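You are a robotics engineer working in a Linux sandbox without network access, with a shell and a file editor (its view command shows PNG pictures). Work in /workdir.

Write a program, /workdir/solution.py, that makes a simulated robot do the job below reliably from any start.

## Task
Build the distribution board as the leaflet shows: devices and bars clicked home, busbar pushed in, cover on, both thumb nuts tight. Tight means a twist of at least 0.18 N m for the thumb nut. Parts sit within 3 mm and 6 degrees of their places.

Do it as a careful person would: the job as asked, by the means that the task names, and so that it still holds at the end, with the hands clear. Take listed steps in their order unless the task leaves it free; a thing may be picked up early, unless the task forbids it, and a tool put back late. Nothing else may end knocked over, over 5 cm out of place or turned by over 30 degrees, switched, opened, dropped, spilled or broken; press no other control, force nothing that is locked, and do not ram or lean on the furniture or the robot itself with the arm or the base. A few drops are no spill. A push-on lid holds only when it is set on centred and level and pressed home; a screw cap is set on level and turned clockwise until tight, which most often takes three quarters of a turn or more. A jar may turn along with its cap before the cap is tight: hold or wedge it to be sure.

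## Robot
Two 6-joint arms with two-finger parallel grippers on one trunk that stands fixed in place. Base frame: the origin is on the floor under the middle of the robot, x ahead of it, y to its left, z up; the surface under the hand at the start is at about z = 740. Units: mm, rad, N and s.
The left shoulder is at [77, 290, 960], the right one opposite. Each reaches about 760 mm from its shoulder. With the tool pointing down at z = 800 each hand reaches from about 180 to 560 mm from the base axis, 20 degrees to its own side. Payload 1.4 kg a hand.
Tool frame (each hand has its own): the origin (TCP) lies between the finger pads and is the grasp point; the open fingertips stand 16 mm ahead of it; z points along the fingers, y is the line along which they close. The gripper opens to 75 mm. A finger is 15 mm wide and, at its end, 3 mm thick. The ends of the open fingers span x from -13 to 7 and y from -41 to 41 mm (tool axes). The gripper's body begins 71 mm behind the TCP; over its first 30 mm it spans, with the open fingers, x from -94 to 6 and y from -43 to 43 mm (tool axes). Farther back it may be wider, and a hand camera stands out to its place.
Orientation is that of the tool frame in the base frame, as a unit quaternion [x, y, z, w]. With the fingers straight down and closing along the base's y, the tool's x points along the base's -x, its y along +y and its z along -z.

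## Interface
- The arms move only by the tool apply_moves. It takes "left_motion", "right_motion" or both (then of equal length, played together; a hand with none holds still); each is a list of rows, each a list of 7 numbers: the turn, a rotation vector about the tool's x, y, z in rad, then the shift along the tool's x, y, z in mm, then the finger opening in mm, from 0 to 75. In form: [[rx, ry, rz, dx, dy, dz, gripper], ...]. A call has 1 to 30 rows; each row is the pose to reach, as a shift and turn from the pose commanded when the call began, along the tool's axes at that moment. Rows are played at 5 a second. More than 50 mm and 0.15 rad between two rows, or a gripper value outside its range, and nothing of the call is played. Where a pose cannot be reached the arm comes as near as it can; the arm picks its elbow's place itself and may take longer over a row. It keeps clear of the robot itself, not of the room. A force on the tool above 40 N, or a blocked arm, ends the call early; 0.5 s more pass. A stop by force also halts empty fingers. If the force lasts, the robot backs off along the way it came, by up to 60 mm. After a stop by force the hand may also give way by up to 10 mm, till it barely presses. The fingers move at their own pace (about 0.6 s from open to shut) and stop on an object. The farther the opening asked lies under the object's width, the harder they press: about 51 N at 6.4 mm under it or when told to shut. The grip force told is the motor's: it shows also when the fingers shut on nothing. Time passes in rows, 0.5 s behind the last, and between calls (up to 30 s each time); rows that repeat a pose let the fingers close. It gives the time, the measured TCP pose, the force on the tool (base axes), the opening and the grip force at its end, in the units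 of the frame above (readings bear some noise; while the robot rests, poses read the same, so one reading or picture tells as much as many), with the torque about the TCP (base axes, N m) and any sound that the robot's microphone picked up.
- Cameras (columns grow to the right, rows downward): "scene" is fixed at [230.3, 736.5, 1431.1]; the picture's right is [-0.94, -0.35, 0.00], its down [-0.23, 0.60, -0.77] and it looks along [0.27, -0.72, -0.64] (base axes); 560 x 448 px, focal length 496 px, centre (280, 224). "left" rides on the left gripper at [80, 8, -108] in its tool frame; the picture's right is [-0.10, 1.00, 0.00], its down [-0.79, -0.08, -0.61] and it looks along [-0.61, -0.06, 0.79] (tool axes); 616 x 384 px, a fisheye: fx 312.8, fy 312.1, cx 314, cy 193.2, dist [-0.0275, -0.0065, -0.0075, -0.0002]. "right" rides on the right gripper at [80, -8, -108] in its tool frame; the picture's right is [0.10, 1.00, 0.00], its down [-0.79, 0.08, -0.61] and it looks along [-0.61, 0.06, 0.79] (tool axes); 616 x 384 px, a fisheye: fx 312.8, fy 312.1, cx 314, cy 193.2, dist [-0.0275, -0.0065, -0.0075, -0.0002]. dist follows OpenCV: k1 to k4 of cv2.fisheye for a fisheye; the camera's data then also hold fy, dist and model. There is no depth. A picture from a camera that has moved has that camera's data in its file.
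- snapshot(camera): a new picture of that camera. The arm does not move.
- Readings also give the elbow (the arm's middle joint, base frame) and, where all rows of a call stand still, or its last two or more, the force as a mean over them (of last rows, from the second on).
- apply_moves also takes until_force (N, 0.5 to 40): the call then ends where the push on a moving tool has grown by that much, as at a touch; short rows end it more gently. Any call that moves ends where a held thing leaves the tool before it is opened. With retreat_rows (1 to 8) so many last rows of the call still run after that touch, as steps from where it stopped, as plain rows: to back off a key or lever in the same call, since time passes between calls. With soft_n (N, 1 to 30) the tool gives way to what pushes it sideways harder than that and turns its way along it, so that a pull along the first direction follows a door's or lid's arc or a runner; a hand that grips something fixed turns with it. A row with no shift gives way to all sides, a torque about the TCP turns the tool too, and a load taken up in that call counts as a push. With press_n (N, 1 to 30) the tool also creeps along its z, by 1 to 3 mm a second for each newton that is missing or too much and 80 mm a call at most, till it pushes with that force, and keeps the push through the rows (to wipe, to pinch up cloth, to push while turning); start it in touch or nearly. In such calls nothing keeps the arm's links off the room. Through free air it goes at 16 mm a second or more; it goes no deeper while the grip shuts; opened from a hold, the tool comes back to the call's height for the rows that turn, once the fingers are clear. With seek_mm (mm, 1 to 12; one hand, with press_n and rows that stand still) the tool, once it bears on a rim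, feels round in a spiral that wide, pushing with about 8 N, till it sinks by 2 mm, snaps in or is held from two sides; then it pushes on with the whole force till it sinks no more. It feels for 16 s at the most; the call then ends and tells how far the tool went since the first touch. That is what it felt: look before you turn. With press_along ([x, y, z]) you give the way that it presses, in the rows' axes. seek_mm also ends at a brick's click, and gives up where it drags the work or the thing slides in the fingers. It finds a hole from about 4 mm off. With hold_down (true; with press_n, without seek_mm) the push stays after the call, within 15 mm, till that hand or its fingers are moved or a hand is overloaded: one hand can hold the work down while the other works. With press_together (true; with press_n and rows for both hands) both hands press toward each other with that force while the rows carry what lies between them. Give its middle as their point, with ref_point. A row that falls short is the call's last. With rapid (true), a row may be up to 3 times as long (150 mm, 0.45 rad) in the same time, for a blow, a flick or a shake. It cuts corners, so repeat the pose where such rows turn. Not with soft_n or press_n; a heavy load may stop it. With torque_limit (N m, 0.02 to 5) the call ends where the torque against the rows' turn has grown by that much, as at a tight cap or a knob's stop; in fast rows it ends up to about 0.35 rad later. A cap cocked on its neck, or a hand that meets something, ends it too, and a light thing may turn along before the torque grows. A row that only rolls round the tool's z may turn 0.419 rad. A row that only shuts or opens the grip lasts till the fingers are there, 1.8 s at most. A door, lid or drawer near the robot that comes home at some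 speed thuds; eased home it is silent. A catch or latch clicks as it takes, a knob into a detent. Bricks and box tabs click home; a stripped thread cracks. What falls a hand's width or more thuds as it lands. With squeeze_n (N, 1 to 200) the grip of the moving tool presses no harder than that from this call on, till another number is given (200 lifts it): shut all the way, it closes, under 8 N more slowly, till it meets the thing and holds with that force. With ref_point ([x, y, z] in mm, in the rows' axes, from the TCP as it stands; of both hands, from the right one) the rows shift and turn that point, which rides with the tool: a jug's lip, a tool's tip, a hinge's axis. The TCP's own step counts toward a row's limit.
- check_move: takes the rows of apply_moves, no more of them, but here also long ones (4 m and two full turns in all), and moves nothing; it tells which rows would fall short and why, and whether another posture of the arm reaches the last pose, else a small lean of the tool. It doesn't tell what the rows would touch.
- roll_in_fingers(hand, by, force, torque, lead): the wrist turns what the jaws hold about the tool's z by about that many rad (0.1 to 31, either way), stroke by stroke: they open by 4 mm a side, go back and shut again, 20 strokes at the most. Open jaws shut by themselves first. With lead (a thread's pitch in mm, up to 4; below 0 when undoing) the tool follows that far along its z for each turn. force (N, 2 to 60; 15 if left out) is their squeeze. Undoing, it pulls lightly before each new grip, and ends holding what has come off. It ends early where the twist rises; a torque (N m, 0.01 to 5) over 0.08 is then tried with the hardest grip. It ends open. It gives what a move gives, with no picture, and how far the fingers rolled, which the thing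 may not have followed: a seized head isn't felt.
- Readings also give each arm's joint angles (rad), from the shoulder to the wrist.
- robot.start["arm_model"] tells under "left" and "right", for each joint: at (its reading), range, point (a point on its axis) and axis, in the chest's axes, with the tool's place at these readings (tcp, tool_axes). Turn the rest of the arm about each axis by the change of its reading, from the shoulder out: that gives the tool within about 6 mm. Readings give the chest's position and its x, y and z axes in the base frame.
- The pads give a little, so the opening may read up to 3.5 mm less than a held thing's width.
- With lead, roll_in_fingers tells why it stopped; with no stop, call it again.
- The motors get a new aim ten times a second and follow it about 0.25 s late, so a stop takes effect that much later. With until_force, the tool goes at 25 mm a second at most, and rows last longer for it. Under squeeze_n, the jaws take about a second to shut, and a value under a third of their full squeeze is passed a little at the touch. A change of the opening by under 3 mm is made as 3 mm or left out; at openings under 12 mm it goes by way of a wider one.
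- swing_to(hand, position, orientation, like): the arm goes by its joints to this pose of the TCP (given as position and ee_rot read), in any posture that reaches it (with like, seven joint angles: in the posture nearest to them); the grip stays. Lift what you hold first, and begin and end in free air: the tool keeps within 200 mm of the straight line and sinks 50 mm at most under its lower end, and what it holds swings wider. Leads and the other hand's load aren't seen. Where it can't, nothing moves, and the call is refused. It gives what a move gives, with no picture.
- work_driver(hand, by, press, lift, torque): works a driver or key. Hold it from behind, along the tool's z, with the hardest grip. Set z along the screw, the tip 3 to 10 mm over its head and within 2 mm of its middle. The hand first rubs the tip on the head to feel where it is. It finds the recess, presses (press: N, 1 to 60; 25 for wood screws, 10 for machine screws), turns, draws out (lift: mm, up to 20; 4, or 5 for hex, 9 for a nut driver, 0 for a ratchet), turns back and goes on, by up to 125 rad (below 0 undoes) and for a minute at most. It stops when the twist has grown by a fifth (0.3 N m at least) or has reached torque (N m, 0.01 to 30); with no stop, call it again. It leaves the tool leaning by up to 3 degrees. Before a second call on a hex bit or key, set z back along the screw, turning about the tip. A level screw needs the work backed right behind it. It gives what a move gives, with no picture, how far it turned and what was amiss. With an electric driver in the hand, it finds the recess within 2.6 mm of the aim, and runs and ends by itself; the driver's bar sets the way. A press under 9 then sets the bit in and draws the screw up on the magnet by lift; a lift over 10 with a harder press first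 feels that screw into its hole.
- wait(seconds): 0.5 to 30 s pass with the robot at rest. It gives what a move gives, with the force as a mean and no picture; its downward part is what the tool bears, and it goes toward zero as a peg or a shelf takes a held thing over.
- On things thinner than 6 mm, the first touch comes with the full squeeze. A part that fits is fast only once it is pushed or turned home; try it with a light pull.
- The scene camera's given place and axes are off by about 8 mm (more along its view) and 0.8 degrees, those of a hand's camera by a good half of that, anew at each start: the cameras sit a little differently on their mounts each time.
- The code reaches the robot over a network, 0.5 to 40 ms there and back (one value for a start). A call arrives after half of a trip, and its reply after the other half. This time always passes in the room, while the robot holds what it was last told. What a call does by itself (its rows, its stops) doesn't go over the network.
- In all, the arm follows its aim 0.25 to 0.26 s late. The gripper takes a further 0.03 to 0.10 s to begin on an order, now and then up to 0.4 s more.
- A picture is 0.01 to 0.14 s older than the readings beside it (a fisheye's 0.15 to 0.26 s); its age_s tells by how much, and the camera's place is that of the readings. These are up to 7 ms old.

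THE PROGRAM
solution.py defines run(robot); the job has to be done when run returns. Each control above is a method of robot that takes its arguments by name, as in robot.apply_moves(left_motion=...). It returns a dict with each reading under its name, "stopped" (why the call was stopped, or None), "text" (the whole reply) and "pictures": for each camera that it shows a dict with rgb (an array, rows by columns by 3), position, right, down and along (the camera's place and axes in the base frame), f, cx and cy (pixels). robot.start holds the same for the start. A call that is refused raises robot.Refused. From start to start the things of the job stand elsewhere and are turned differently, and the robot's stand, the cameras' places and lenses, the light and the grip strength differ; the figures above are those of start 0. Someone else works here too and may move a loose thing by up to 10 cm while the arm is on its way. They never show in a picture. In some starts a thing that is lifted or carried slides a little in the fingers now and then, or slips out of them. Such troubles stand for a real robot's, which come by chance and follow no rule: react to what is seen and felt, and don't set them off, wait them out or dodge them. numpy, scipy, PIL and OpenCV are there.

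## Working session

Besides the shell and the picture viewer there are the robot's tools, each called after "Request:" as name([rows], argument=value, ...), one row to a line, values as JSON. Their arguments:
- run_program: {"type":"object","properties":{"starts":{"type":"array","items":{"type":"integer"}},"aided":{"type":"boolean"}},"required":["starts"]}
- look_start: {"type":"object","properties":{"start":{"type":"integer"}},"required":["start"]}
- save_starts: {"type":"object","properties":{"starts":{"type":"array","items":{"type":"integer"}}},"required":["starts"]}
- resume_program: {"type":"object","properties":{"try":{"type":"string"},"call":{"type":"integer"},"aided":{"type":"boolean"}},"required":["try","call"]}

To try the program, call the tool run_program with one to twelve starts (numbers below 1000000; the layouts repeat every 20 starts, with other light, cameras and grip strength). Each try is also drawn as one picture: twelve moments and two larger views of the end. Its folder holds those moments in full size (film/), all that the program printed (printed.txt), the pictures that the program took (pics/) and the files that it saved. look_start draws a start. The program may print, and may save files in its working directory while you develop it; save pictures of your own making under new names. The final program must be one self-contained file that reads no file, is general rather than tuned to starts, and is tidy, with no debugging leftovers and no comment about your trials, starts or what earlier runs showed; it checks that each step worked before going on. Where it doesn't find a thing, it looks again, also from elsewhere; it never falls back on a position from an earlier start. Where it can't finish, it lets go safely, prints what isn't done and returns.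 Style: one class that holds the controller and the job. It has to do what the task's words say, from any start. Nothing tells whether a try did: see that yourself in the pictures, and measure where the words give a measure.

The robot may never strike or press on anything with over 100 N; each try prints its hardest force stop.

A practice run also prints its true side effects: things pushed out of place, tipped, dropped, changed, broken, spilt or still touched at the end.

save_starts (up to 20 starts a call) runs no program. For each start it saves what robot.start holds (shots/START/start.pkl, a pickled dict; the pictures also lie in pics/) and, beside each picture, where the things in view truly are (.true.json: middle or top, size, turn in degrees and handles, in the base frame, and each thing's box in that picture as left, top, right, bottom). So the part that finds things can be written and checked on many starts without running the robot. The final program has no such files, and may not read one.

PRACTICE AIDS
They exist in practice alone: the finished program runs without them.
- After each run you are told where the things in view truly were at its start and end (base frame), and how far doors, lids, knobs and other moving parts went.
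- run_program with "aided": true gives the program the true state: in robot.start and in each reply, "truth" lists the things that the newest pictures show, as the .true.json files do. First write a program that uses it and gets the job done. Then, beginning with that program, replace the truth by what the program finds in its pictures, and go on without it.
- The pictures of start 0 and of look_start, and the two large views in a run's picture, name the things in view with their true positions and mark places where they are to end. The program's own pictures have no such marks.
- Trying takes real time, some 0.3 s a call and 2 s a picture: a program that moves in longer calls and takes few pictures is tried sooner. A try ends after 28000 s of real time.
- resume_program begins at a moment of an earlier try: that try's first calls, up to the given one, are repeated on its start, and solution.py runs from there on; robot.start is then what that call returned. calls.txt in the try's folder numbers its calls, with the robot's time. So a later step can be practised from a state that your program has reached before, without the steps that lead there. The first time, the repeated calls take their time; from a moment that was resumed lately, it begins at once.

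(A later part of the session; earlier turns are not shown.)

```bash
cd /workdir && cat src/n_find.py src/o_plan.py src/q_nuts.py src/r_job.py src/z_run.py | cut -c1-200 | head -c 29000
```

```text
    # ---- finding the parts

    def missing(self):
        """The sorts of the parts that are still needed and whose places are not known."""
        sorts = [sort for sort, _ in LEAFLET[len(self.mounted):]]
        for part in self.loose + [arm.held for arm in self.arms if arm.held]:
            sorts.remove(part.sort)
        return sorts

    def needed(self):
        """The loose parts that would do for the leaflet's next step."""
        return [part for part in self.loose if part.sort is LEAFLET[len(self.mounted)][0]]

    def lose(self, part):
        self.loose = [other for other in self.loose if other is not part]
        self.lost.append(part)
        self.unsure = True

    def readiest_arms(self):
        return sorted(self.arms, key=lambda arm: arm.parked)

    def survey(self, arm, variant=0):
        """Takes pictures of an arm's half of the table from all sides; each variant does so from other places."""
        for x, y, heading, lean in STATIONS:
            tool = (shift(x, y * arm.side, TABLE_TOP + 200) @ turn(Z, heading * arm.side + (0, 35, -35)[variant])
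                    @ turn(Y, lean) @ DOWN)
            if self.travel(arm, motor_angles(arm.chain, arm.errors, tool), 0):
                yield self.snap(arm)

    def circle(self, arms, spot, count, nearness=1.0):
        """Takes some pictures of a spot on the table from several sides."""
        target = np.array([*spot[:2], TABLE_TOP + PLATE])
        headings = [(arm, unit((target - arm.chain.foot) * (1, 1, 0))) for arm in arms]
        views = (self.look_at(arm, target, x * outward + y * arm.side * np.cross(Z, outward) - Z, nearness * distance)
                 for arm, outward in headings for x, y, distance in LOOKS)
        return itertools.islice(filter(None, views), count)

    def confirm(self, part):
        """Looks at the places where a part's mark may be, till it is clear which way round the part lies."""
        marks = [part.pose @ flip @ part.sort.mark.pose for flip in part.sort.mark.flips] if part.sort.mark else []
        for swing, mark in itertools.product((0, 50, -50), marks):
            margin = identify(part, [part.sort], self.things(without=part))
            self.log("confirm", part.sort.name, margin)  # dev
            if margin > 0.45:
                break
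            direction = carry(turn(Z, swing), -mark[:3, 2]) - Z
            for arm in self.readiest_arms() if mark[2, 2] > -0.5 else ():
                view = self.look_at(arm, mark[:3, 3], direction, 220)
                if view:
                    part.sights.append((view, self.refit(part, view).pose))
                    break

    def search(self, views, places):
        """Checks the known parts that some views show, and looks for the missing ones: those that rest on the table
        wherever the views reach, and those that lie any other way near some poses."""
        for view in views:
            view.camera = true_pose(view.arm.chain, view.arm.errors, view.angles) @ view.arm.mount
        maps = np.array([paint_maps(views, layer) for layer in range(12)])
        if self.outline is None:
            self.outline, self.leaflet = table_outline(maps), (LEAFLET_STAND, find_leaflet(maps))
        for part in self.loose:
            if len(views_of(views, middle_of(part), 3)) == 3 and credit(examine(part, views, self.things(without=part))) < 0.33:
                self.log("GONE", part.sort.name, middle_of(part))  # dev
                self.lose(part)
        count = len(self.loose)
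        self.loose += detect(views, maps, self.outline, self.missing(), [self.leaflet] + self.things())
        for place in places:
            if self.missing() and len(views_of(views, place[:3, 3] * (1, 1, 0) + TABLE_TOP * Z, 3)) == 3:
                fallen = detect_fallen(views, self.missing(), place, [self.leaflet] + self.things(), self.outline)
                self.log("HUNT", place[:3, 3], fallen is not None)  # dev
                self.loose += [fallen] if fallen else []
        self.lost = [part for part in self.lost if part.sort in self.missing()]
        self.unsure = bool(self.missing())
        for part in self.loose[count:]:
            self.confirm(part)
            part.sights, part.cleared = [], False
            self.log("FOUND", part.sort.name, middle_of(part), part.pose[2, :3], part.edges, part.colours)  # dev

    def look_closer(self, views, visited):
        """While parts are missing, adds pictures of a few places where something unknown seems to lie, and searches there."""
        for _ in range(3):
            spots = odd_spots(views, [self.leaflet] + self.things(), self.outline) if self.missing() else ()
            spot = next((spot for spot in spots if all(np.linalg.norm(spot - other) > 40 for other in visited)), None)
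            if spot is None:
                break
            self.log("ODD", spot)  # dev
            visited.append(spot)
            views += self.circle(sorted(self.arms, key=lambda arm: -arm.side * spot[1]), spot, 5, 0.8)
            self.search(views, [shift(*spot)])

    def look_round(self):
        """Calibrates both arms on the board, and finds the parts."""
        views = []
        for arm in self.arms:
            self.park(arm)
        for arm in self.arms:
            self.find_mount(arm)
            views += [view for view in self.circle([arm], self.board[:3, 3], 6) if self.sight_board(view)]
            views += self.survey(arm)
        self.log("SURVEYED")  # dev
        self.search(views, [])
        self.look_closer(views, [])

    def find_missing(self):
        """Looks for a lost part, first where it was and then all over; a part that is needed now is sought the longest."""
        views, visited, arms = [], [], self.readiest_arms()
        rounds = [self.circle(arms, middle_of(part), 6, 0.8) for part in self.lost[-1:]]
        rounds += [itertools.chain(self.circle([arm], self.board[:3, 3], 4), self.survey(arm, variant))
                   for variant in range(3) for arm in arms]
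        for number, pictures in enumerate(rounds):
            if self.unsure and number < 3 or not self.needed():
                self.log("SEARCH", number, [sort.name for sort in self.missing()])  # dev
                views += pictures
                if views:
                    self.search(views, [part.pose @ shift(*part.sort.middle) for part in reversed(self.lost)])
                    self.look_closer(views, visited)
        self.unsure = False
    # ---- planning how to take a part and where to put it

    def reach_costs(self, arm, tools):
        """The cost of taking up tool poses, of seeing them from before, and of leaving them upward or backward."""
        room = [slack(arm.chain, motor_angles(arm.chain, arm.errors, pose))
                for pose in (tools, shift(z=30) @ tools, tools @ shift(z=-HOVER))]
        eyes = (tools @ (shift(z=-HOVER) @ arm.mount))[..., :3, 3]
        costs = penalty(np.min(room, 0), 0.05, 0.12) + 5 * behind_trunk(eyes, tools[..., :3, 3])
        for other, tool in self.mishaps:
            if other is arm:
                alike = (tools[..., :3, :3] * tool[:3, :3]).sum((-1, -2)) > 2.8
                costs = costs + 5 * alike * (np.linalg.norm(tools[..., :3, 3] - tool[:3, 3], axis=-1) < 50)
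        return costs

    def room_cost(self, arm, tool, width, solids, spare=SPARE):
        """The cost of the nearness of other things to the hand and the arm at a grip."""
        balls = np.vstack([finger_balls(width), swept(finger_balls(min(width + spare, 75)))])
        fingers = clearance(solids, carry_balls(tool, balls), 8)
        if fingers < 1:
            return np.inf
        body = self.gap(arm, motor_angles(arm.chain, arm.errors, tool), solids, swept(arm.balls))
        return penalty(fingers, 1, 2) + penalty(body, 4, 8)

    def holding_cost(self, arm, tool, width, solids):
        return self.reach_costs(arm, tool) + self.room_cost(arm, tool, width, solids)

    def table_cost(self, tool, width):
        """Like room_cost, on a bare table."""
        fingers, body = ((balls[:, :3] @ tool[2, :3] - balls[:, 3]).min() + tool[2, 3] - TABLE_TOP
                         for balls in (finger_balls(width), self.arms[0].balls))
        return penalty(min(fingers, 8), 1, 2) + penalty(min(body, 25), 4, 8)

    def grip_costs(self, sort, pose, solids, skew=0):
        """For each arm and each grip, the cost of holding a part so at a pose."""
        sort.grips = sort.grips or grips_of(sort)
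        tools = skewed(pose @ sort.grips.poses, skew)
        costs = np.array([self.reach_costs(arm, tools) for arm in self.arms])
        costs[:, (tools[:, 2, 2] > -0.4) | (np.abs(tools[:, 2, 1]) > 0.75)] = np.inf
        for side, number in np.argwhere(np.isfinite(costs)):
            costs[side, number] += self.room_cost(self.arms[side], tools[number], sort.grips.widths[number], solids)
        return costs

    def room_on_table(self, points, part, shunned=()):
        """How far points on the table are from its edge, from all things but a part, and from the space round shunned parts."""
        solids = solids_of([self.leaflet, (TRUNK, np.eye(4))] + self.things(without=part))
        points = points * (1, 1, 0) + (TABLE_TOP + 4) * Z
        return np.min([gaps(solids, points).min(1), within(self.outline, points) - 10]
                      + [np.linalg.norm(points - middle_of(other), axis=1) - 100 for other in shunned], 0)

    def free_sites(self, part, shunned):
        """Places and headings on the table that leave room for a part."""
        form = part.sort.form
        radius = np.linalg.norm(form.high - form.low) / 2
        spots = np.array(list(itertools.product(range(280, 620, 20), range(-500, 501, 20), [TABLE_TOP])))
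        room = self.room_on_table(spots, part, shunned) - min(radius, 60)
        merit, sites = np.where(room > 12, np.minimum(room, 70) - 0.06 * np.abs(spots[:, 1]), -np.inf), []
        while np.isfinite(merit.max()) and len(sites) < 500:
            sites += [site for site in (shift(*spots[merit.argmax()]) @ turn(Z, yaw) for yaw in range(0, 360, 20)) if radius < 60
                      or self.room_on_table(carry(site, form.points[::9] - part.sort.middle), part, shunned).min() > 15]
            merit[np.linalg.norm(spots - spots[merit.argmax()], axis=1) < 75] = -np.inf
        return np.array(sites)

    def free_places(self, part, shunned):
        """Poses in which a part may be set down, and the rough cost of each grip there."""
        sort, grips, sites = part.sort, part.sort.grips, self.free_sites(part, shunned)
        awry = part.pose[2, 2] < -0.9 or not resting(sort, part.pose)
        places, costs = [], []
        for stance in sort.stances:
            if len(sites) and (awry or stance[2, 2] > 0.9 or stance[2, :3] @ part.pose[2, :3] > 0.9):
                stance = shift(*-carry(stance, sort.middle)[:2]) @ stance
                bare = np.array([self.table_cost(sites[0] @ stance @ pose, width) for pose, width in zip(grips.poses, grips.widths)])
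                axes = (stance @ grips.poses)[:, 2]
                usable = np.isfinite(bare) & (axes[:, 2] < -0.4) & (np.abs(axes[:, 1]) < 0.3)
                tools = sites[:, None] @ (stance @ grips.poses[usable] @ shift(z=-15))
                places.append(sites @ stance)
                costs.append(np.full((len(sites), 2, len(bare)), np.inf, np.float32))
                for side, arm in enumerate(self.arms):
                    room = slack(arm.chain, angles_of(arm.chain, tools) - arm.errors[:6])
                    costs[-1][:, side, usable] = penalty(room, 0.15, 0.2) + bare[usable]
        return (np.concatenate(places), np.concatenate(costs)) if places else ([], [])

    def plan(self, part, seat, aside=False, shunned=()):
        """The next move that brings a part toward its seat: an arm, a grip and maybe a place to set it down on the way."""
        sort, solids = part.sort, self.obstacles(without=part)
        firsts = [self.grip_costs(sort, part.pose, solids)]
        if firsts[0].min() > 3:
            firsts += [self.grip_costs(sort, part.pose, solids, skew) + (skew / 10) ** 2 + np.where(sort.grips.widths > 46, np.inf, 0)
                       for skew in SKEWS[1:]]
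        first = np.min(firsts, 0) + sort.grips.costs
        grips, twins = sort.grips, [seat @ twin for twin in sort.twins]
        lasts = np.array([self.grip_costs(sort, self.board @ twin, self.obstacles(part, self.mounted_before(sort, seat)))
                          for twin in twins])
        last = lasts.min(0) + 4 * (1 - grips.poses[:, :3, 2] @ sort.entry.way)
        if sort is NUT:
            stroke = np.isfinite(lasts + np.roll(lasts, 1, 0)).sum(0)
            last += 45 / (stroke + 0.1) + np.linalg.norm((grips.poses @ np.r_[self.arms[0].chain.wrist, 1])[:, :2], axis=1) / 12

        def move(costs, place=None):
            side, number = least(costs)
            return Record(arm=self.arms[side], grip=grips.poses[number], width=grips.widths[number], place=place,
                          seat=twins[lasts[:, side, number].argmin()], cost=costs.min(), taking=first[side, number],
                          skew=SKEWS[np.argmin([costs[side, number] for costs in firsts])])

        direct = move(first + last + (np.inf if aside else 0))
        if direct.cost <= first.min() + last.min() + REGRIP:
            return direct
        places, between = self.free_places(part, shunned)
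        checked = set()
        for _ in range(300 if len(places) else 0):
            totals, steps = cheapest_way(first, between, last, grips.costs)
            if totals.min() >= direct.cost:
                break
            if checked.issuperset(steps):
                return move(totals, places[steps[0][0]])
            for spot, side, number in set(steps) - checked:
                exact = self.holding_cost(self.arms[side], places[spot] @ grips.poses[number], grips.widths[number], solids)
                if exact > between[spot, side, number] + 1:
                    alike = (grips.poses[:, :3, :3] * grips.poses[number, :3, :3]).sum((1, 2)) > 2.95
                    between[spot, side, alike] = np.maximum(between[spot, side, alike], exact)
                between[spot, side, number] = exact
            checked.update(steps)
        return direct

    def mounted_before(self, sort, seat):
        """The parts that the board holds when it is a seat's turn."""
        count = [step[1] is seat for step in LEAFLET].index(True)
        return self.mounted + [Record(sort=sort, seat=seat) for sort, seat in LEAFLET[len(self.mounted):count]]

    def in_the_way(self, part):
        """The loose parts that must go for a part to be taken most easily."""
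        costs = self.grip_costs(part.sort, part.pose, solids_of(self.furniture() + self.fixtures())) + part.sort.grips.costs
        near = [(other, solids_of([(other.sort.form, other.pose)])) for other in self.loose
                if other is not part and np.linalg.norm(middle_of(other) - middle_of(part)) < 280]
        best = Record(cost=np.inf, parts=[])
        for side, number in np.transpose(np.unravel_index(costs.argsort(None), costs.shape)):
            if costs[side, number] >= best.cost:
                break
            tool, width = part.pose @ part.sort.grips.poses[number], part.sort.grips.widths[number]
            parts = [other for other, solids in near if self.room_cost(self.arms[side], tool, width, solids) > 2.5]
            best = min(best, Record(cost=costs[side, number] + 2 * REGRIP * len(parts), parts=parts), key=lambda way: way.cost)
        return best.parts

    def fingertip(self, spots, way, solids):
        """The arm and the tool pose, with its tip at the origin, that can press most easily along a way at all of some spots."""
        tools = np.array([turn(Z, heading) @ turn(Y, lean) @ turn(Z, roll - heading) @ DOWN @ shift(*-TIP)
                          for lean in range(0, 65, 5) for heading in range(0, 360, 15) for roll in range(0, 360, 15)])
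        slant = tools[:, :3, 2] @ way
        costs = np.array([np.max([self.reach_costs(arm, shift(*spot) @ tools) for spot in spots], 0) for arm in self.arms])
        costs += np.where(slant > 0.45, 25 * (1 - slant), np.inf)
        best = Record(cost=np.inf)
        for side, number in np.transpose(np.unravel_index(costs.argsort(None)[:1500], costs.shape)):
            if costs[side, number] >= best.cost - 0.5:
                break
            arm, tool = self.arms[side], tools[number]
            room = max(self.room_cost(arm, shift(*spot - 5 * way) @ tool, 0, solids, spare=0) for spot in spots)
            best = min(best, Record(cost=costs[side, number] + room, arm=arm, tool=tool), key=lambda option: option.cost)
        return best

    def ease_of(self, part, pose, solids):
        """A cost of taking a part at a pose that is low only if there are several ways, and else shrinks toward the arms."""
        costs = np.sort(self.grip_costs(part.sort, pose, solids) + part.sort.grips.costs, None)[:6]
        return np.minimum(costs, 20).mean() + min(np.linalg.norm(arm.chain.foot - pose[:3, 3]) for arm in self.arms) / 30

    def plan_drag(self, part):
        """A straight slide after which a part is easier to take, with the fingertip that does it, or None."""
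        solids, points = self.obstacles(without=part), carry(part.pose, part.sort.form.points[::3])
        balls = np.c_[points[:, :2], np.maximum(points[:, 2], points[:, 2].min() + 4), np.zeros(len(points))]
        now, options = self.ease_of(part, part.pose, solids), []
        needed = min(clearance(solids, balls) - 0.5, 3)
        for heading, length in itertools.product(range(0, 360, 20), (30, 60, 100, 140)):
            way = carry(turn(Z, heading), length * X)
            if (within(self.outline, [middle_of(part) + way])[0] > 50
                    and all(clearance(solids, balls + np.r_[way * k / length, 0]) > needed for k in range(5, length + 15, 5))):
                options.append((self.ease_of(part, shift(*way) @ part.pose, solids) + length / 60, way))
        spot = top_spot(part.sort.form, part.pose)
        for cost, way in sorted(options, key=lambda option: option[0])[:8]:
            finger = self.fingertip([spot, spot + way / 2, spot + way], -Z, solids) if cost < now else None
            if finger and np.isfinite(finger.cost):
                return Record(arm=finger.arm, tool=shift(*spot) @ finger.tool, way=way)
        return None
    # ---- thumb nuts

    def find_stud(self, arm, seat):
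        """Feels the held nut onto its stud; tells whether it sank.

        The camera errs mostly along its line of sight, so the height of a touch also tells the error sideways."""
        sight = inverse(seat)[:3, :3] @ (seat[:3, 3] + STUD_TOP * Z - (self.tool(arm) @ arm.mount)[:3, 3])
        slant = sight[:2] / sight[2]

        def place():
            return (inverse(seat) @ self.pose(arm))[:3, 3]

        def touch(spot, height):
            self.glide(arm, seat @ shift(*place()[:2], height + 7))
            self.settle(arm, seat @ shift(*spot, height + 6), 0.9, tries=5)
            self.servo(arm, seat @ shift(*spot, height + 2))
            self.push(arm, seat @ shift(*spot, height - 3), -2 * Z)
            return place()[2]

        # Of two touches this far apart, at least one meets the stud's top rather than the hole.
        tops = [touch(unit(slant)[::-1] * (aside, -aside), STUD_TOP) for aside in (3, -3)]
        top = max(tops)
        centre = slant * (top + FLEX - STUD_TOP)
        self.log("NUT top", top, centre, min(tops))  # dev
        for attempt in range(4 if abs(top - STUD_TOP) < 8 else 0):
            touch(centre, top)
            drag = 1.0
            for count in range(10 + 5 * attempt):
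                miss = place() - (*centre, top)
                self.log("  chord", count, miss, drag)  # dev
                if miss[2] < -1.8 or np.linalg.norm(miss[:2]) > 5.5:
                    break
                spot = centre + min(1.2 + 0.25 * count, 3.5) * np.array([np.cos(2.4 * count), np.sin(2.4 * count)])
                way = unit(spot - place()[:2])
                self.push(arm, seat @ shift(*spot, top), seat[:3, :3] @ np.r_[drag * way, -2.5], step=6.0)
                drag = np.clip(drag + 0.25 * (spot - place()[:2]) @ way, 0, 4.5)
            self.push(arm, seat @ shift(*place()[:2], top - 6), -4 * Z)
            if 4.5 < top - place()[2] < 9 and np.linalg.norm(place()[:2] - centre) < 9:
                self.push(arm, self.pose(arm), -Z)
                return True
        return False

    def stroke_ends(self, arm, seat):
        """How far, in degrees, the hand may turn about a stud: counterclockwise and clockwise."""
        solids = self.obstacles()

        def free(degrees):
            tool = seat @ turn(Z, degrees) @ centred(arm.grip)
            return (slack(arm.chain, motor_angles(arm.chain, arm.errors, tool)) > 0.06
                    and np.isfinite(self.room_cost(arm, tool, arm.width, solids)))

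        return [[0, *itertools.takewhile(free, range(0, 48 * step, step))][-1] for step in (5, -5)]

    def sweep(self, arm, seat, start, end, force=0):
        """Rows that turn the hand about a stud, bearing down on it."""
        return [self.bearing(arm, seat @ turn(Z, degrees), -force * Z)
                for degrees in np.linspace(start, end, int(abs(end - start) / 7.5) + 2)]

    def turn_nut(self, arm, seat, start, end, most):
        """Turns the held nut in strokes from one angle to another, by some degrees or till it resists. Gives the degrees."""
        way, turned, torque = np.sign(end - start), 0, 0
        while torque < TIGHT and turned < most and self.holding(arm):
            if arm.spin != end:
                step = min(abs(end - arm.spin), 3 if torque > 0.22 else 10 if turned > 5.5 * 360 else 52)
                self.play(arm, self.sweep(arm, seat, arm.spin, arm.spin + way * step, 3)[1:], 0)
                arm.spin, turned, torque = arm.spin + way * step, turned + step, -way * self.read(arm, "ft_torque")[2]
                self.log("NUT step", turned, arm.spin, untwist(inverse(seat @ turn(Z, arm.spin)) @ self.pose(arm))[[0,1,2,5]] * [1,1,1,57.3], torque, self.read(arm, "width"), self.probe(arm, seat))  #
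            else:
                rest = self.sweep(arm, seat, end, end)
                arm.grip, arm.spin = centred(arm.grip), start
                back = self.sweep(arm, seat, end, start)
                self.play(arm, rest + back[:1] + back + back[-1:] * 4, [0] * 2 + [arm.width + SPARE] * (len(back) + 2) + [0] * 3)
        return turned

    def screw_on(self, arm, seat):
        """Puts the held nut on its stud and turns it down; tells whether it is tight. One that will not run down is taken off."""
        if self.find_stud(arm, seat):
            arm.grip, arm.spin = inverse(seat) @ self.tool(arm), 0
            start, end = self.stroke_ends(arm, seat)
            start -= (start - end) % 45 * (start - end > 45)
            self.log("NUT ends", start, end)  # dev
            turned = self.turn_nut(arm, seat, start, end, 8 * 360 * (start - end > 15))
            if 4 * 360 < turned < 8 * 360 and arm.held:
                self.let_go(arm)
                return True
            if 0 < turned < 8 * 360:
                self.turn_nut(arm, seat, end, start, turned + 180)
        self.glide(arm, shift(z=18) @ self.pose(arm))
        return False
    # ---- the job

    def seat_of(self, part):
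        return next(seat for sort, seat in LEAFLET[len(self.mounted):] if sort is part.sort)

    def advance(self, part, aside=False, shunned=()):
        """Makes one move that brings a part nearer to its seat; tells whether there was any to make."""
        move = self.plan(part, self.seat_of(part), aside, shunned)
        if not move.taking < 8 and len(shunned) < 2:
            for other in self.in_the_way(part):
                if not any(other is spared for spared in shunned) and self.advance(other, True, (*shunned, part)):
                    return True
        if not (move.taking < 10 and np.isfinite(move.cost)) and self.drag(part):
            return True
        if not np.isfinite(move.cost):
            self.log("NONE", part.sort.name)  # dev
            return False
        self.log_plan(part, move)  # dev
        if self.pick(part, move):
            if move.place is None:
                self.install(move.arm, move.seat)
            else:
                self.set_down(move.arm, move.place)
        return True

    def part_to_clear(self):
        """A loose part that lies awry, or that the growing assembly would hide, or None."""
        for part in self.loose:
            if not part.cleared:
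                now, later = (self.grip_costs(part.sort, part.pose, solids_of(self.furniture() + self.fixtures(mounted))).min()
                              for mounted in (self.mounted, self.mounted_before(part.sort, self.seat_of(part))))
                if later > min(now + 0.7, 5) or not resting(part.sort, part.pose):
                    return part
                part.cleared = True
        return None

    def next_part(self):
        """The part for the leaflet's next step: one that was left on the board, or else the easiest to take."""
        return min(self.needed(), key=lambda part: (resting(part.sort, part.pose),
                                                    self.grip_costs(part.sort, part.pose, self.obstacles(part)).min()))

    def build(self):
        """Works through the leaflet, till it is done or one step has taken too many tries."""
        tries = 0
        while len(self.mounted) < len(LEAFLET) and tries < 28:
            count = len(self.mounted)
            self.checkpoint("step")  # dev
            if not all(any(self.put_back(arm) for _ in range(3)) for arm in self.arms if arm.held):
                break
            self.find_missing()
            if not self.needed():
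                break
            part = self.part_to_clear() if tries < 14 else None
            if part:
                self.log("EARLY", part.sort.name)  # dev
                pose = part.pose
                part.cleared = not self.advance(part, True) or apart(pose, part.pose)[0] > 50
            elif not self.advance(part := self.next_part()):
                self.lose(part)
                tries += 6
            tries = tries + 1 if len(self.mounted) == count else 0

    def work(self):
        """Does the job, takes the hands clear, and tells what is not done."""
        try:
            self.look_round()
            self.build()
        except self.robot.Refused as refusal:
            print("The robot refused a move:", refusal)
        for arm in self.readiest_arms():
            if arm.held:
                self.put_back(arm)
            self.park(arm)
        for sort, _ in LEAFLET[len(self.mounted):]:
            print("Not done:", sort.name)
def run(robot):
    robot = Counting(robot)  # dev
    BoardBuilder(robot).work()
```

```bash
cd /workdir && cat src/b_models.py; cat dev/raw.sh dev/ev.sh; bash dev/raw.sh 039_start310 918 945 | cut -c1-170 | head -80
```

```text
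# ---------------------------------------------------------------- the board and its parts
# Board frame: x along the rail to the right, y away from the robot, z up from the plate. Parts have the same axes.

COLOURS = {
    "table": (185, 135, 90), "plate": (170, 173, 172), "steel": (190, 190, 190), "slate": (75, 75, 76),
    "grey": (135, 135, 136), "black": (48, 47, 46), "white": (225, 220, 208), "red": (190, 42, 38),
    "blue": (48, 85, 175), "green": (45, 135, 60), "yellow": (215, 175, 40), "orange": (235, 120, 35),
    "brown": (120, 68, 42), "brass": (195, 150, 60), "copper": (190, 105, 55),
}
PAINTS = list(COLOURS)
TABLE_TOP = 740.0
PLATE = 8.0


def rim(paint, x, y, z, wall):
    """Four walls around an opening, from their outer ranges."""
    return (box(paint, x, (y[0], y[0] + wall), z) + box(paint, x, (y[1] - wall, y[1]), z)
            + box(paint, (x[0], x[0] + wall), y, z) + box(paint, (x[1] - wall, x[1]), y, z))


def board_pieces():
    pieces = box("plate", 150, 85, (-PLATE, 0)) + box("steel", (-104.5, 118), 17.3, (0, 7))
    pieces += box("slate", (-114, -104.5), 25.5, (0, 35))
    for x in range(-90, 100, 25):
        pieces += box("slate", (x - 7, x + 7), 3, (6.9, 7.1))
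    for x in (-29, 55):
        pieces += box("slate", (x - 6, x + 6), (-78, -40), (0, 20))
    for side in (-1, 1):
        pieces += rim("black", sorted((24 * side, 86.5 * side)), (53.8, 74.2), (0, 3.5), 2.8)
        pieces += prism("steel", 6, 7.5, (0, 49), shift(133 * side) @ turn(Z, 30))
        pieces += box("steel", 2.4, 2.4, (49, 65), shift(133 * side))
    return pieces


BOARD = shape(board_pieces())
TABLE = shape(box("table", (100, 1000), 900, (TABLE_TOP - 50, TABLE_TOP)), spacing=500)
CLUTTER = shape(box("table", (100, 1000), 900, (0, TABLE_TOP + 80)), spacing=500)  # where parts not yet found may be
HEAP = shape(box("table", 130, 60, (0, 125)), spacing=500)  # where a part that fell on the board may be
LEAFLET_STAND = shape(box("white", (0, 150), 212, (0, 330), turn(Y, 25.7)), spacing=500)
TRUNK = shape(box("grey", (-200, 172), 440, (0, 862)) + box("grey", (-4, 124), (236, 364), (0, 1030))
              + box("grey", (-4, 124), (-364, -236), (0, 1030)), spacing=500)
SHELF = shape(box("grey", (-200, 166), 440, (840, 862)), spacing=500)  # the top of the trunk, which can hide the table


def rail_body(paint, half_width, half_length=38, height=46):
    """A housing with the notch that takes the rail."""
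    return (box(paint, half_width, half_length, (5, height)) + box(paint, half_width, (-half_length, -18), (0, 5))
            + box(paint, half_width, (18, half_length), (0, 5)))


def device_pieces(half_width, nose, lever):
    half_lever = half_width - 3.4
    return (rail_body("white", half_width) + box(nose, half_width - 0.3, 22.3, (46, 68))
            + box("black", half_lever - 0.6, (-15, 1), (67.9, 68.2)) + box(lever, half_lever, (-15.6, -9.3), (68, 75))
            + box("white", half_width - 1.2, (10.5, 19.8), (67.9, 68.2)))


def hold(axis, width, x=(0,), y=(0,), z=(0,)):
    """A way to take a part: the line along which the fingers close, the width there, and places for the pads."""
    return axis, width, list(itertools.product(x, y, z))


def entry(depth, button=None, way=-Z, aside=(0, 0, 0), snug=(0, 0, 0), lead=8):
    """How a part goes into its seat: the way, how far before the seat it engages, the side that is free, the side
    where it abuts, and how much earlier it has to be in line. A part that has to click has a spot for a fingertip."""
    return Record(depth=depth, button=button, way=way, aside=np.array(aside, float), snug=snug, lead=depth + lead)


def rail_entry(button):
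    return entry(5, button, aside=(1, 0.25, 0), snug=-X, lead=18)


def kind(name, pieces, fitting, holds, stances, twins=1, mark=None):
    """A sort of part. Stances are the ways it can rest on the table, and twins is its symmetry about z."""
    form = shape(pieces)
    return Record(name=name, grips=None, form=form, entry=fitting, holds=holds, mark=mark, middle=(form.low + form.high) / 2,
                  stances=[shift(z=-carry(stance, form.corners)[..., 2].min()) @ stance for stance in stances],
                  twins=[turn(Z, 360 * k / twins) for k in range(twins)])


def distinct(sorts):
    return list({sort.name: sort for sort in sorts}.values())


def housing_holds(half_width):
    return [hold(X, 2 * half_width, y=(-24, 0, 24), z=(34,)), hold(Z, 46, np.array([-4, 0, 4]) * (half_width // 8), (-33, 33), (23,))]


def device(name, half_width, nose, lever, extra=()):
    holds = [hold(Y, 44.6, x=np.arange(-6.0, 6.1, 3) * (half_width // 8), z=(59.5, 62)), hold(X, 2 * half_width, z=(56,))]
    return kind(name, device_pieces(half_width, nose, lever) + list(extra), rail_entry((-3 * (half_width > 9), 10, 68)),
                holds + housing_holds(half_width), [UPRIGHT, *ON_SIDE, *ON_END], mark=CLIP)


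def breaker(colour):
    return device(colour + " breaker", 8.8, colour, "grey" if colour == "black" else "black")


def terminal_bar(name, colour):
    return kind(name, box(colour, 28, 7, (0, 15.5)) + box("brass", 25, 3.4, (15.5, 21.5)), entry(3.5, (0, 0, 22.5)),
                [hold(X, 56, y=(-5, -2.5, 0, 2.5, 5), z=(8, 12, 16)), hold(Z, 21.5, (-12, 0, 12), (-5, -3, 3, 5), (10.7,)),
                 hold(Y, 14, z=(11, 15))], [UPRIGHT, turn(X, 90)], twins=2)


UPRIGHT, UPSIDE_DOWN = np.eye(4), turn(X, 180)
ON_SIDE, ON_END = [turn(Y, -90), turn(Y, 90)], [turn(X, 90), turn(X, -90)]
# Small yellow or green marks tell which way round a part lies: their poses, and the turns that keep the part's outline.
CLIP = Record(pose=shift(0, -39.6, 1.5) @ turn(X, 90), flips=[UPRIGHT, turn(Z, 180)])
STRIPE = Record(pose=shift(60, -50, 2.5), flips=CLIP.flips)
WINDOW = Record(pose=shift(z=32) @ turn(Z, 90), flips=[shift(z=16) @ turn(X, 90 * k) @ shift(z=-16) for k in range(4)])

MAIN_SWITCH = device("main switch", 17.7, "red", "red")
LEAKAGE_BREAKER = device("earth leakage breaker", 17.7, "white", "blue", box("orange", (5, 14), (3, 9), (68, 70.3)))
YELLOW, BLUE, GREEN, BLACK = (breaker(colour) for colour in ("yellow", "blue", "green", "black"))
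NEUTRAL_BAR, EARTH_BAR = terminal_bar("neutral bar", "blue"), terminal_bar("earth bar", "green")
SOCKET = kind("arrester socket", rail_body("white", 8.8)
              + [piece for side in (-1, 1) for piece in box("grey", 8.8, sorted((17.8 * side, 22 * side)), (46, 62))
                 + box("grey", sorted((7 * side, 8.8 * side)), 17.8, (46, 54.5))],
              rail_entry((0, 0, 46)), [hold(Y, 44, x=(-6, -3, 0, 3, 6), z=(57, 59))] + housing_holds(8.8),
              [UPRIGHT, *ON_SIDE, *ON_END, UPSIDE_DOWN], mark=CLIP)
END_STOP = kind("end stop", rail_body("brown", 4.9, 26, 34), rail_entry((0.5, 0, 34)),
                [hold(Y, 52, x=(-8, -5, -2, 0, 2, 5, 8), z=(17, 25)), hold(Z, 29, (5, 7), z=(19.5,)), hold(X, 9.8, z=(22,))],
                [UPRIGHT, ON_SIDE[0], UPSIDE_DOWN], twins=2)
CARTRIDGE = kind("arrester cartridge", box("orange", 6.3, 17, (0, 32)) + box("green", 3.5, 7, (31.9, 32.2)), entry(16, (0, 0, 32)),
                 [hold(Y, 34, x=(-6, -3, 0, 3, 6), z=(16, 26, 29)), hold(Z, 32, x=(-5, -3, 3, 5), z=(16,)), hold(X, 12.6, z=(20, 24))],
                 [UPRIGHT, ON_SIDE[0], *ON_END, UPSIDE_DOWN], twins=2, mark=WINDOW)
BUSBAR = kind("busbar", box("grey", 63, 5, (0, 14)) + box("grey", 8, (-24, -5), (0, 14))
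              + [piece for x in range(-54, 55, 18) for piece in box("copper", (x - 3, x + 3), (5, 16), (6, 8))],
              entry(11, way=Y, aside=Z), [hold(X, 16, y=(-16, -19), z=(9, 11, 13)), hold(Y, 29, y=(-9.5,), z=(17,))], [UPRIGHT])
COVER = kind("cover", [piece for side in (-1, 1) for piece in box("white", 147, sorted((23.5 * side, 58 * side)), (0, 2.5))
                       + box("white", sorted((105 * side, 147 * side)), 23.5, (0, 2.5))
                       + box("slate", 23, sorted((42.5 * side, 53.5 * side)), (2.5, 22.5))
                       + box("yellow", sorted((28 * side, 143 * side)), (-55, -45), (2.4, 2.6))],
             entry(31), [hold(Y, 11, y=(-48, 48), z=(14,)), hold(X, 46, y=(-48, 48), z=(14,))], [UPRIGHT], mark=STRIPE)
STUD_TOP = 13.5  # how far a stud stands out of the cover
NUT = kind("thumb nut", prism("black", 12, 13.1, (3, 12.5)) + prism("brass", 8, 7.5, (0, 3)), entry(STUD_TOP),
           [hold(turn(Z, angle)[:3, 1], 25.3, z=(9.5, 11.5) if angle % 90 else (3, 6, 9.5, 11.5)) for angle in range(0, 180, 30)],
           [UPRIGHT, UPSIDE_DOWN, ON_END[0]], twins=12)

# The leaflet's steps: each part with its seat on the board.
RAIL_LEVEL = 2.0
LEAFLET = [(NEUTRAL_BAR, shift(-55.2, 64)), (EARTH_BAR, shift(55.2, 64)),
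           (MAIN_SWITCH, shift(-86.5, 0, RAIL_LEVEL)), (LEAKAGE_BREAKER, shift(-50.5, 0, RAIL_LEVEL)),
           *((sort, shift(-23.5 + 18 * k, 0, RAIL_LEVEL)) for k, sort in enumerate((YELLOW, BLUE, GREEN, BLUE, BLACK, GREEN))),
           (SOCKET, shift(84.5, 0, RAIL_LEVEL)), (END_STOP, shift(98.5, 0, RAIL_LEVEL)),
           (CARTRIDGE, shift(84.5, 0, RAIL_LEVEL + 46)), (BUSBAR, shift(12.5, -43, 20)), (COVER, shift(z=49)),
           (NUT, shift(-133, 0, 51.5)), (NUT, shift(133, 0, 51.5))]
SORTS = distinct(sort for sort, _ in LEAFLET)
#!/bin/bash
awk -v a=$2 -v b=$3 '$1>=a && $1<=b' /workdir/runs/$1/log.txt | sed -E 's/ +/ /g; s/\[ /[/g; s/ \]/]/g; s/; the commanded.*//; s/\.00//g; s/ rows//' | grep -v "${4:-XXX}" | cut -c1-150
#!/bin/bash
# ev.sh run [from] [to] : events only
awk -v a=${2:-0} -v b=${3:-99999} '$1>=a && $1<=b' /workdir/runs/$1/log.txt | grep -E "PLAN|LOST|NONE|pop|EARLY|WONT|FOUND|ODD|HUNT|DRAG|DROP|GONE|BLOCKED|Error|force on|SHOVE|CHECK " | awk '!($2=="FOUND" && $1<150)' | sed -E 's/ real [0-9]+ cpu [0-9]+//; s/np.float64//g; s/(\.[0-9])[0-9]+/\1/g; s/\.0?([] ])/\1/g; s/ +/ /g; s/\[ /[/g; s/ \]/]/g; s/; the commanded.*//; s/earth leakage breaker/RCD/; s/ breaker//; s/arrester //; s/ skew 0//; s/ rows \[[^]]*\]//; s/ w [0-9.]+ g [0-9.]+//; s/\[\(.*\)\]//; s/right/R/; s/left/L/' | cut -c1-110
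918.3 #773 l 2 [456.7 316.4 819.8] err [-1.4 -0.1 -6.6] F [-0.4 0.7 -1.2] w 44.50 g 59 
923.1 #774 l 20 [497.9 -81. 837.2] err [-1.3 1.8 -2.9] F [-2.5 1.7 -1.4] w 44.50 g 58.40 
923.8 #775 l 1 [499.2 -81.6 839.5] err [0.1 1.1 -0.6] F [0.8 -0.8 -0.3] w 44.50 g 59.40 
924.5 #776 l 1 [499.2 -81.6 839.4] err [0.1 1.1 -0.7] F [0.2 -0.3 -1.2] w 44.50 g 58.60 
924.5 #777 view 99 left
924.5 grip 0.48 147 [-0.27 0.13 2.06 -0.06 4.32 -0.]
924.5 local board 0.62 560 [3.79 3.18 1.67 0.17 0.08 -0.04]
926.3 #778 l 3 [498.5 -80.6 839.2] err [3.4 -1.2 4.8] F [-0.5 -0.2 -0.3] w 44.50 g 59.10 
926.3 servo [-1.53 2.34 3.6] [0.82 -0.74 0.08]
927.1 #779 l 1 [492.2 -77.3 818.3] err [0.7 0.4 -10.8] F [1. -1.6 -1.3] w 44.50 g 58.80 
927.1 servo [-9.66 7.83 -17.88] [-0.96 1.03 0.13]
927.9 #780 l 1 [496.2 -79.6 828.3] err [7.5 -3.9 6.] F [-0.5 -0.6 -0.8] w 44.50 g 59.20 
927.9 servo [-4.31 4.39 -7.56] [0.3 0.14 -0.24]
928.6 #781 l 1 [496.5 -79.9 828.2] err [8.2 -4. 5.8] F [0.8 0.3 1.5] w 44.50 g 58.90 
928.6 servo [-4.12 4.11 -7.67] [0.23 0.16 -0.01]
928.6 ENTERED False False
929.7 #782 l 3 [495.2 -80.8 853.] err [4. -3.4 -1.3] F [0.1 -0.9 -1.9] w 44.50 g 58.90 
934.8 #783 l 22 [493.2 -80.5 839.5] err [1.1 2.1 2.4] F [-0.9 0.7 -0.4] w 44.50 g 59.10 
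935.5 #784 l 1 [492.9 -81.4 838.4] err [0.8 1.1 1.2] F [0.9 -0.1 -1.] w 44.50 g 59.40 
936.2 #785 l 1 [492.8 -81.4 838.4] err [0.7 1.1 1.2] F [0.8 -1. -0.5] w 44.50 g 58.90 
936.2 #786 view 100 left
936.2 grip 0.63 155.50 [1.97 -0.02 -3.26 -0.1 -6.36 0.01]
936.2 local board 0.62 582 [3.91 3. 1.67 0.16 0.17 -0.09]
938.0 #787 l 4 [509.9 -87.1 854.] err [8.9 -5.8 17.6] F [3.3 -1.1 3.3] w 44.50 g 58.60 
938.0 servo [11.56 -8.27 18.51] [2.58 -1.95 -0.12]
939.0 #788 l 2 [499.4 -82.2 841.6] err [4.9 -5.2 17.1] F [-1.6 0.3 1.8] w 44.50 g 58.70 
939.0 servo [-1.88 -1.54 5.2] [-0.16 -0.56 -0.13]
939.7 #789 l 1 [494.9 -78.4 829.9] err [-0.6 -2.1 9.] F [-2.1 0.9 1.2] w 44.50 g 58.90 
939.7 servo [-8.33 3.82 -7.08] [-2.02 0.65 -0.14]
940.4 #790 l 1 [495.1 -79.2 830.4] err [-4.7 -0.8 4.9] F [0.4 1.1 1.7] w 44.50 g 58.80 
940.4 servo [-8.16 3.27 -6.53] [-2.02 0.9 0.47]
940.4 ENTERED False False
941.6 #791 l 3 [491.1 -77.4 845.3] err [-4.5 3.7 -13.1] F [0.4 0.5 -0.2] w 44.50 g 58.80 
942.5 #792 l 2 [502.5 -85.8 838.5] err [1.8 0.2 -1.4] F [-3.2 2.4 -1.3] w 44.50 g 58.70 
943.2 #793 l 1 [499.2 -82.9 832.7] err [-1.5 3.1 -7.2] F [-2.2 1.8 -2.2] w 44.50 g 58.50 
944.0 #794 l 1 [499.2 -83. 832.7] err [-1.5 3. -7.2] F [-2.6 1.2 -1.5] w 44.50 g 58.60 
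944.0 #795 view 101 left
944.0 grip 0.56 137.50 [-0.02 0. -0.19 -0.11 0.22 -0.08]
944.0 local board 0.59 583.50 [2.54 2.11 1.27 0.15 0.19 -0.08]
945.0 #796 l 1 [499.4 -78.6 827.2] err [-0.7 1.2 -9.] F [1.9 -1.4 -0.3] w 44.50 g 58.70 
945.0 servo [-1.14 1.84 -9.16] [-0.44 0.48 0.09]
```

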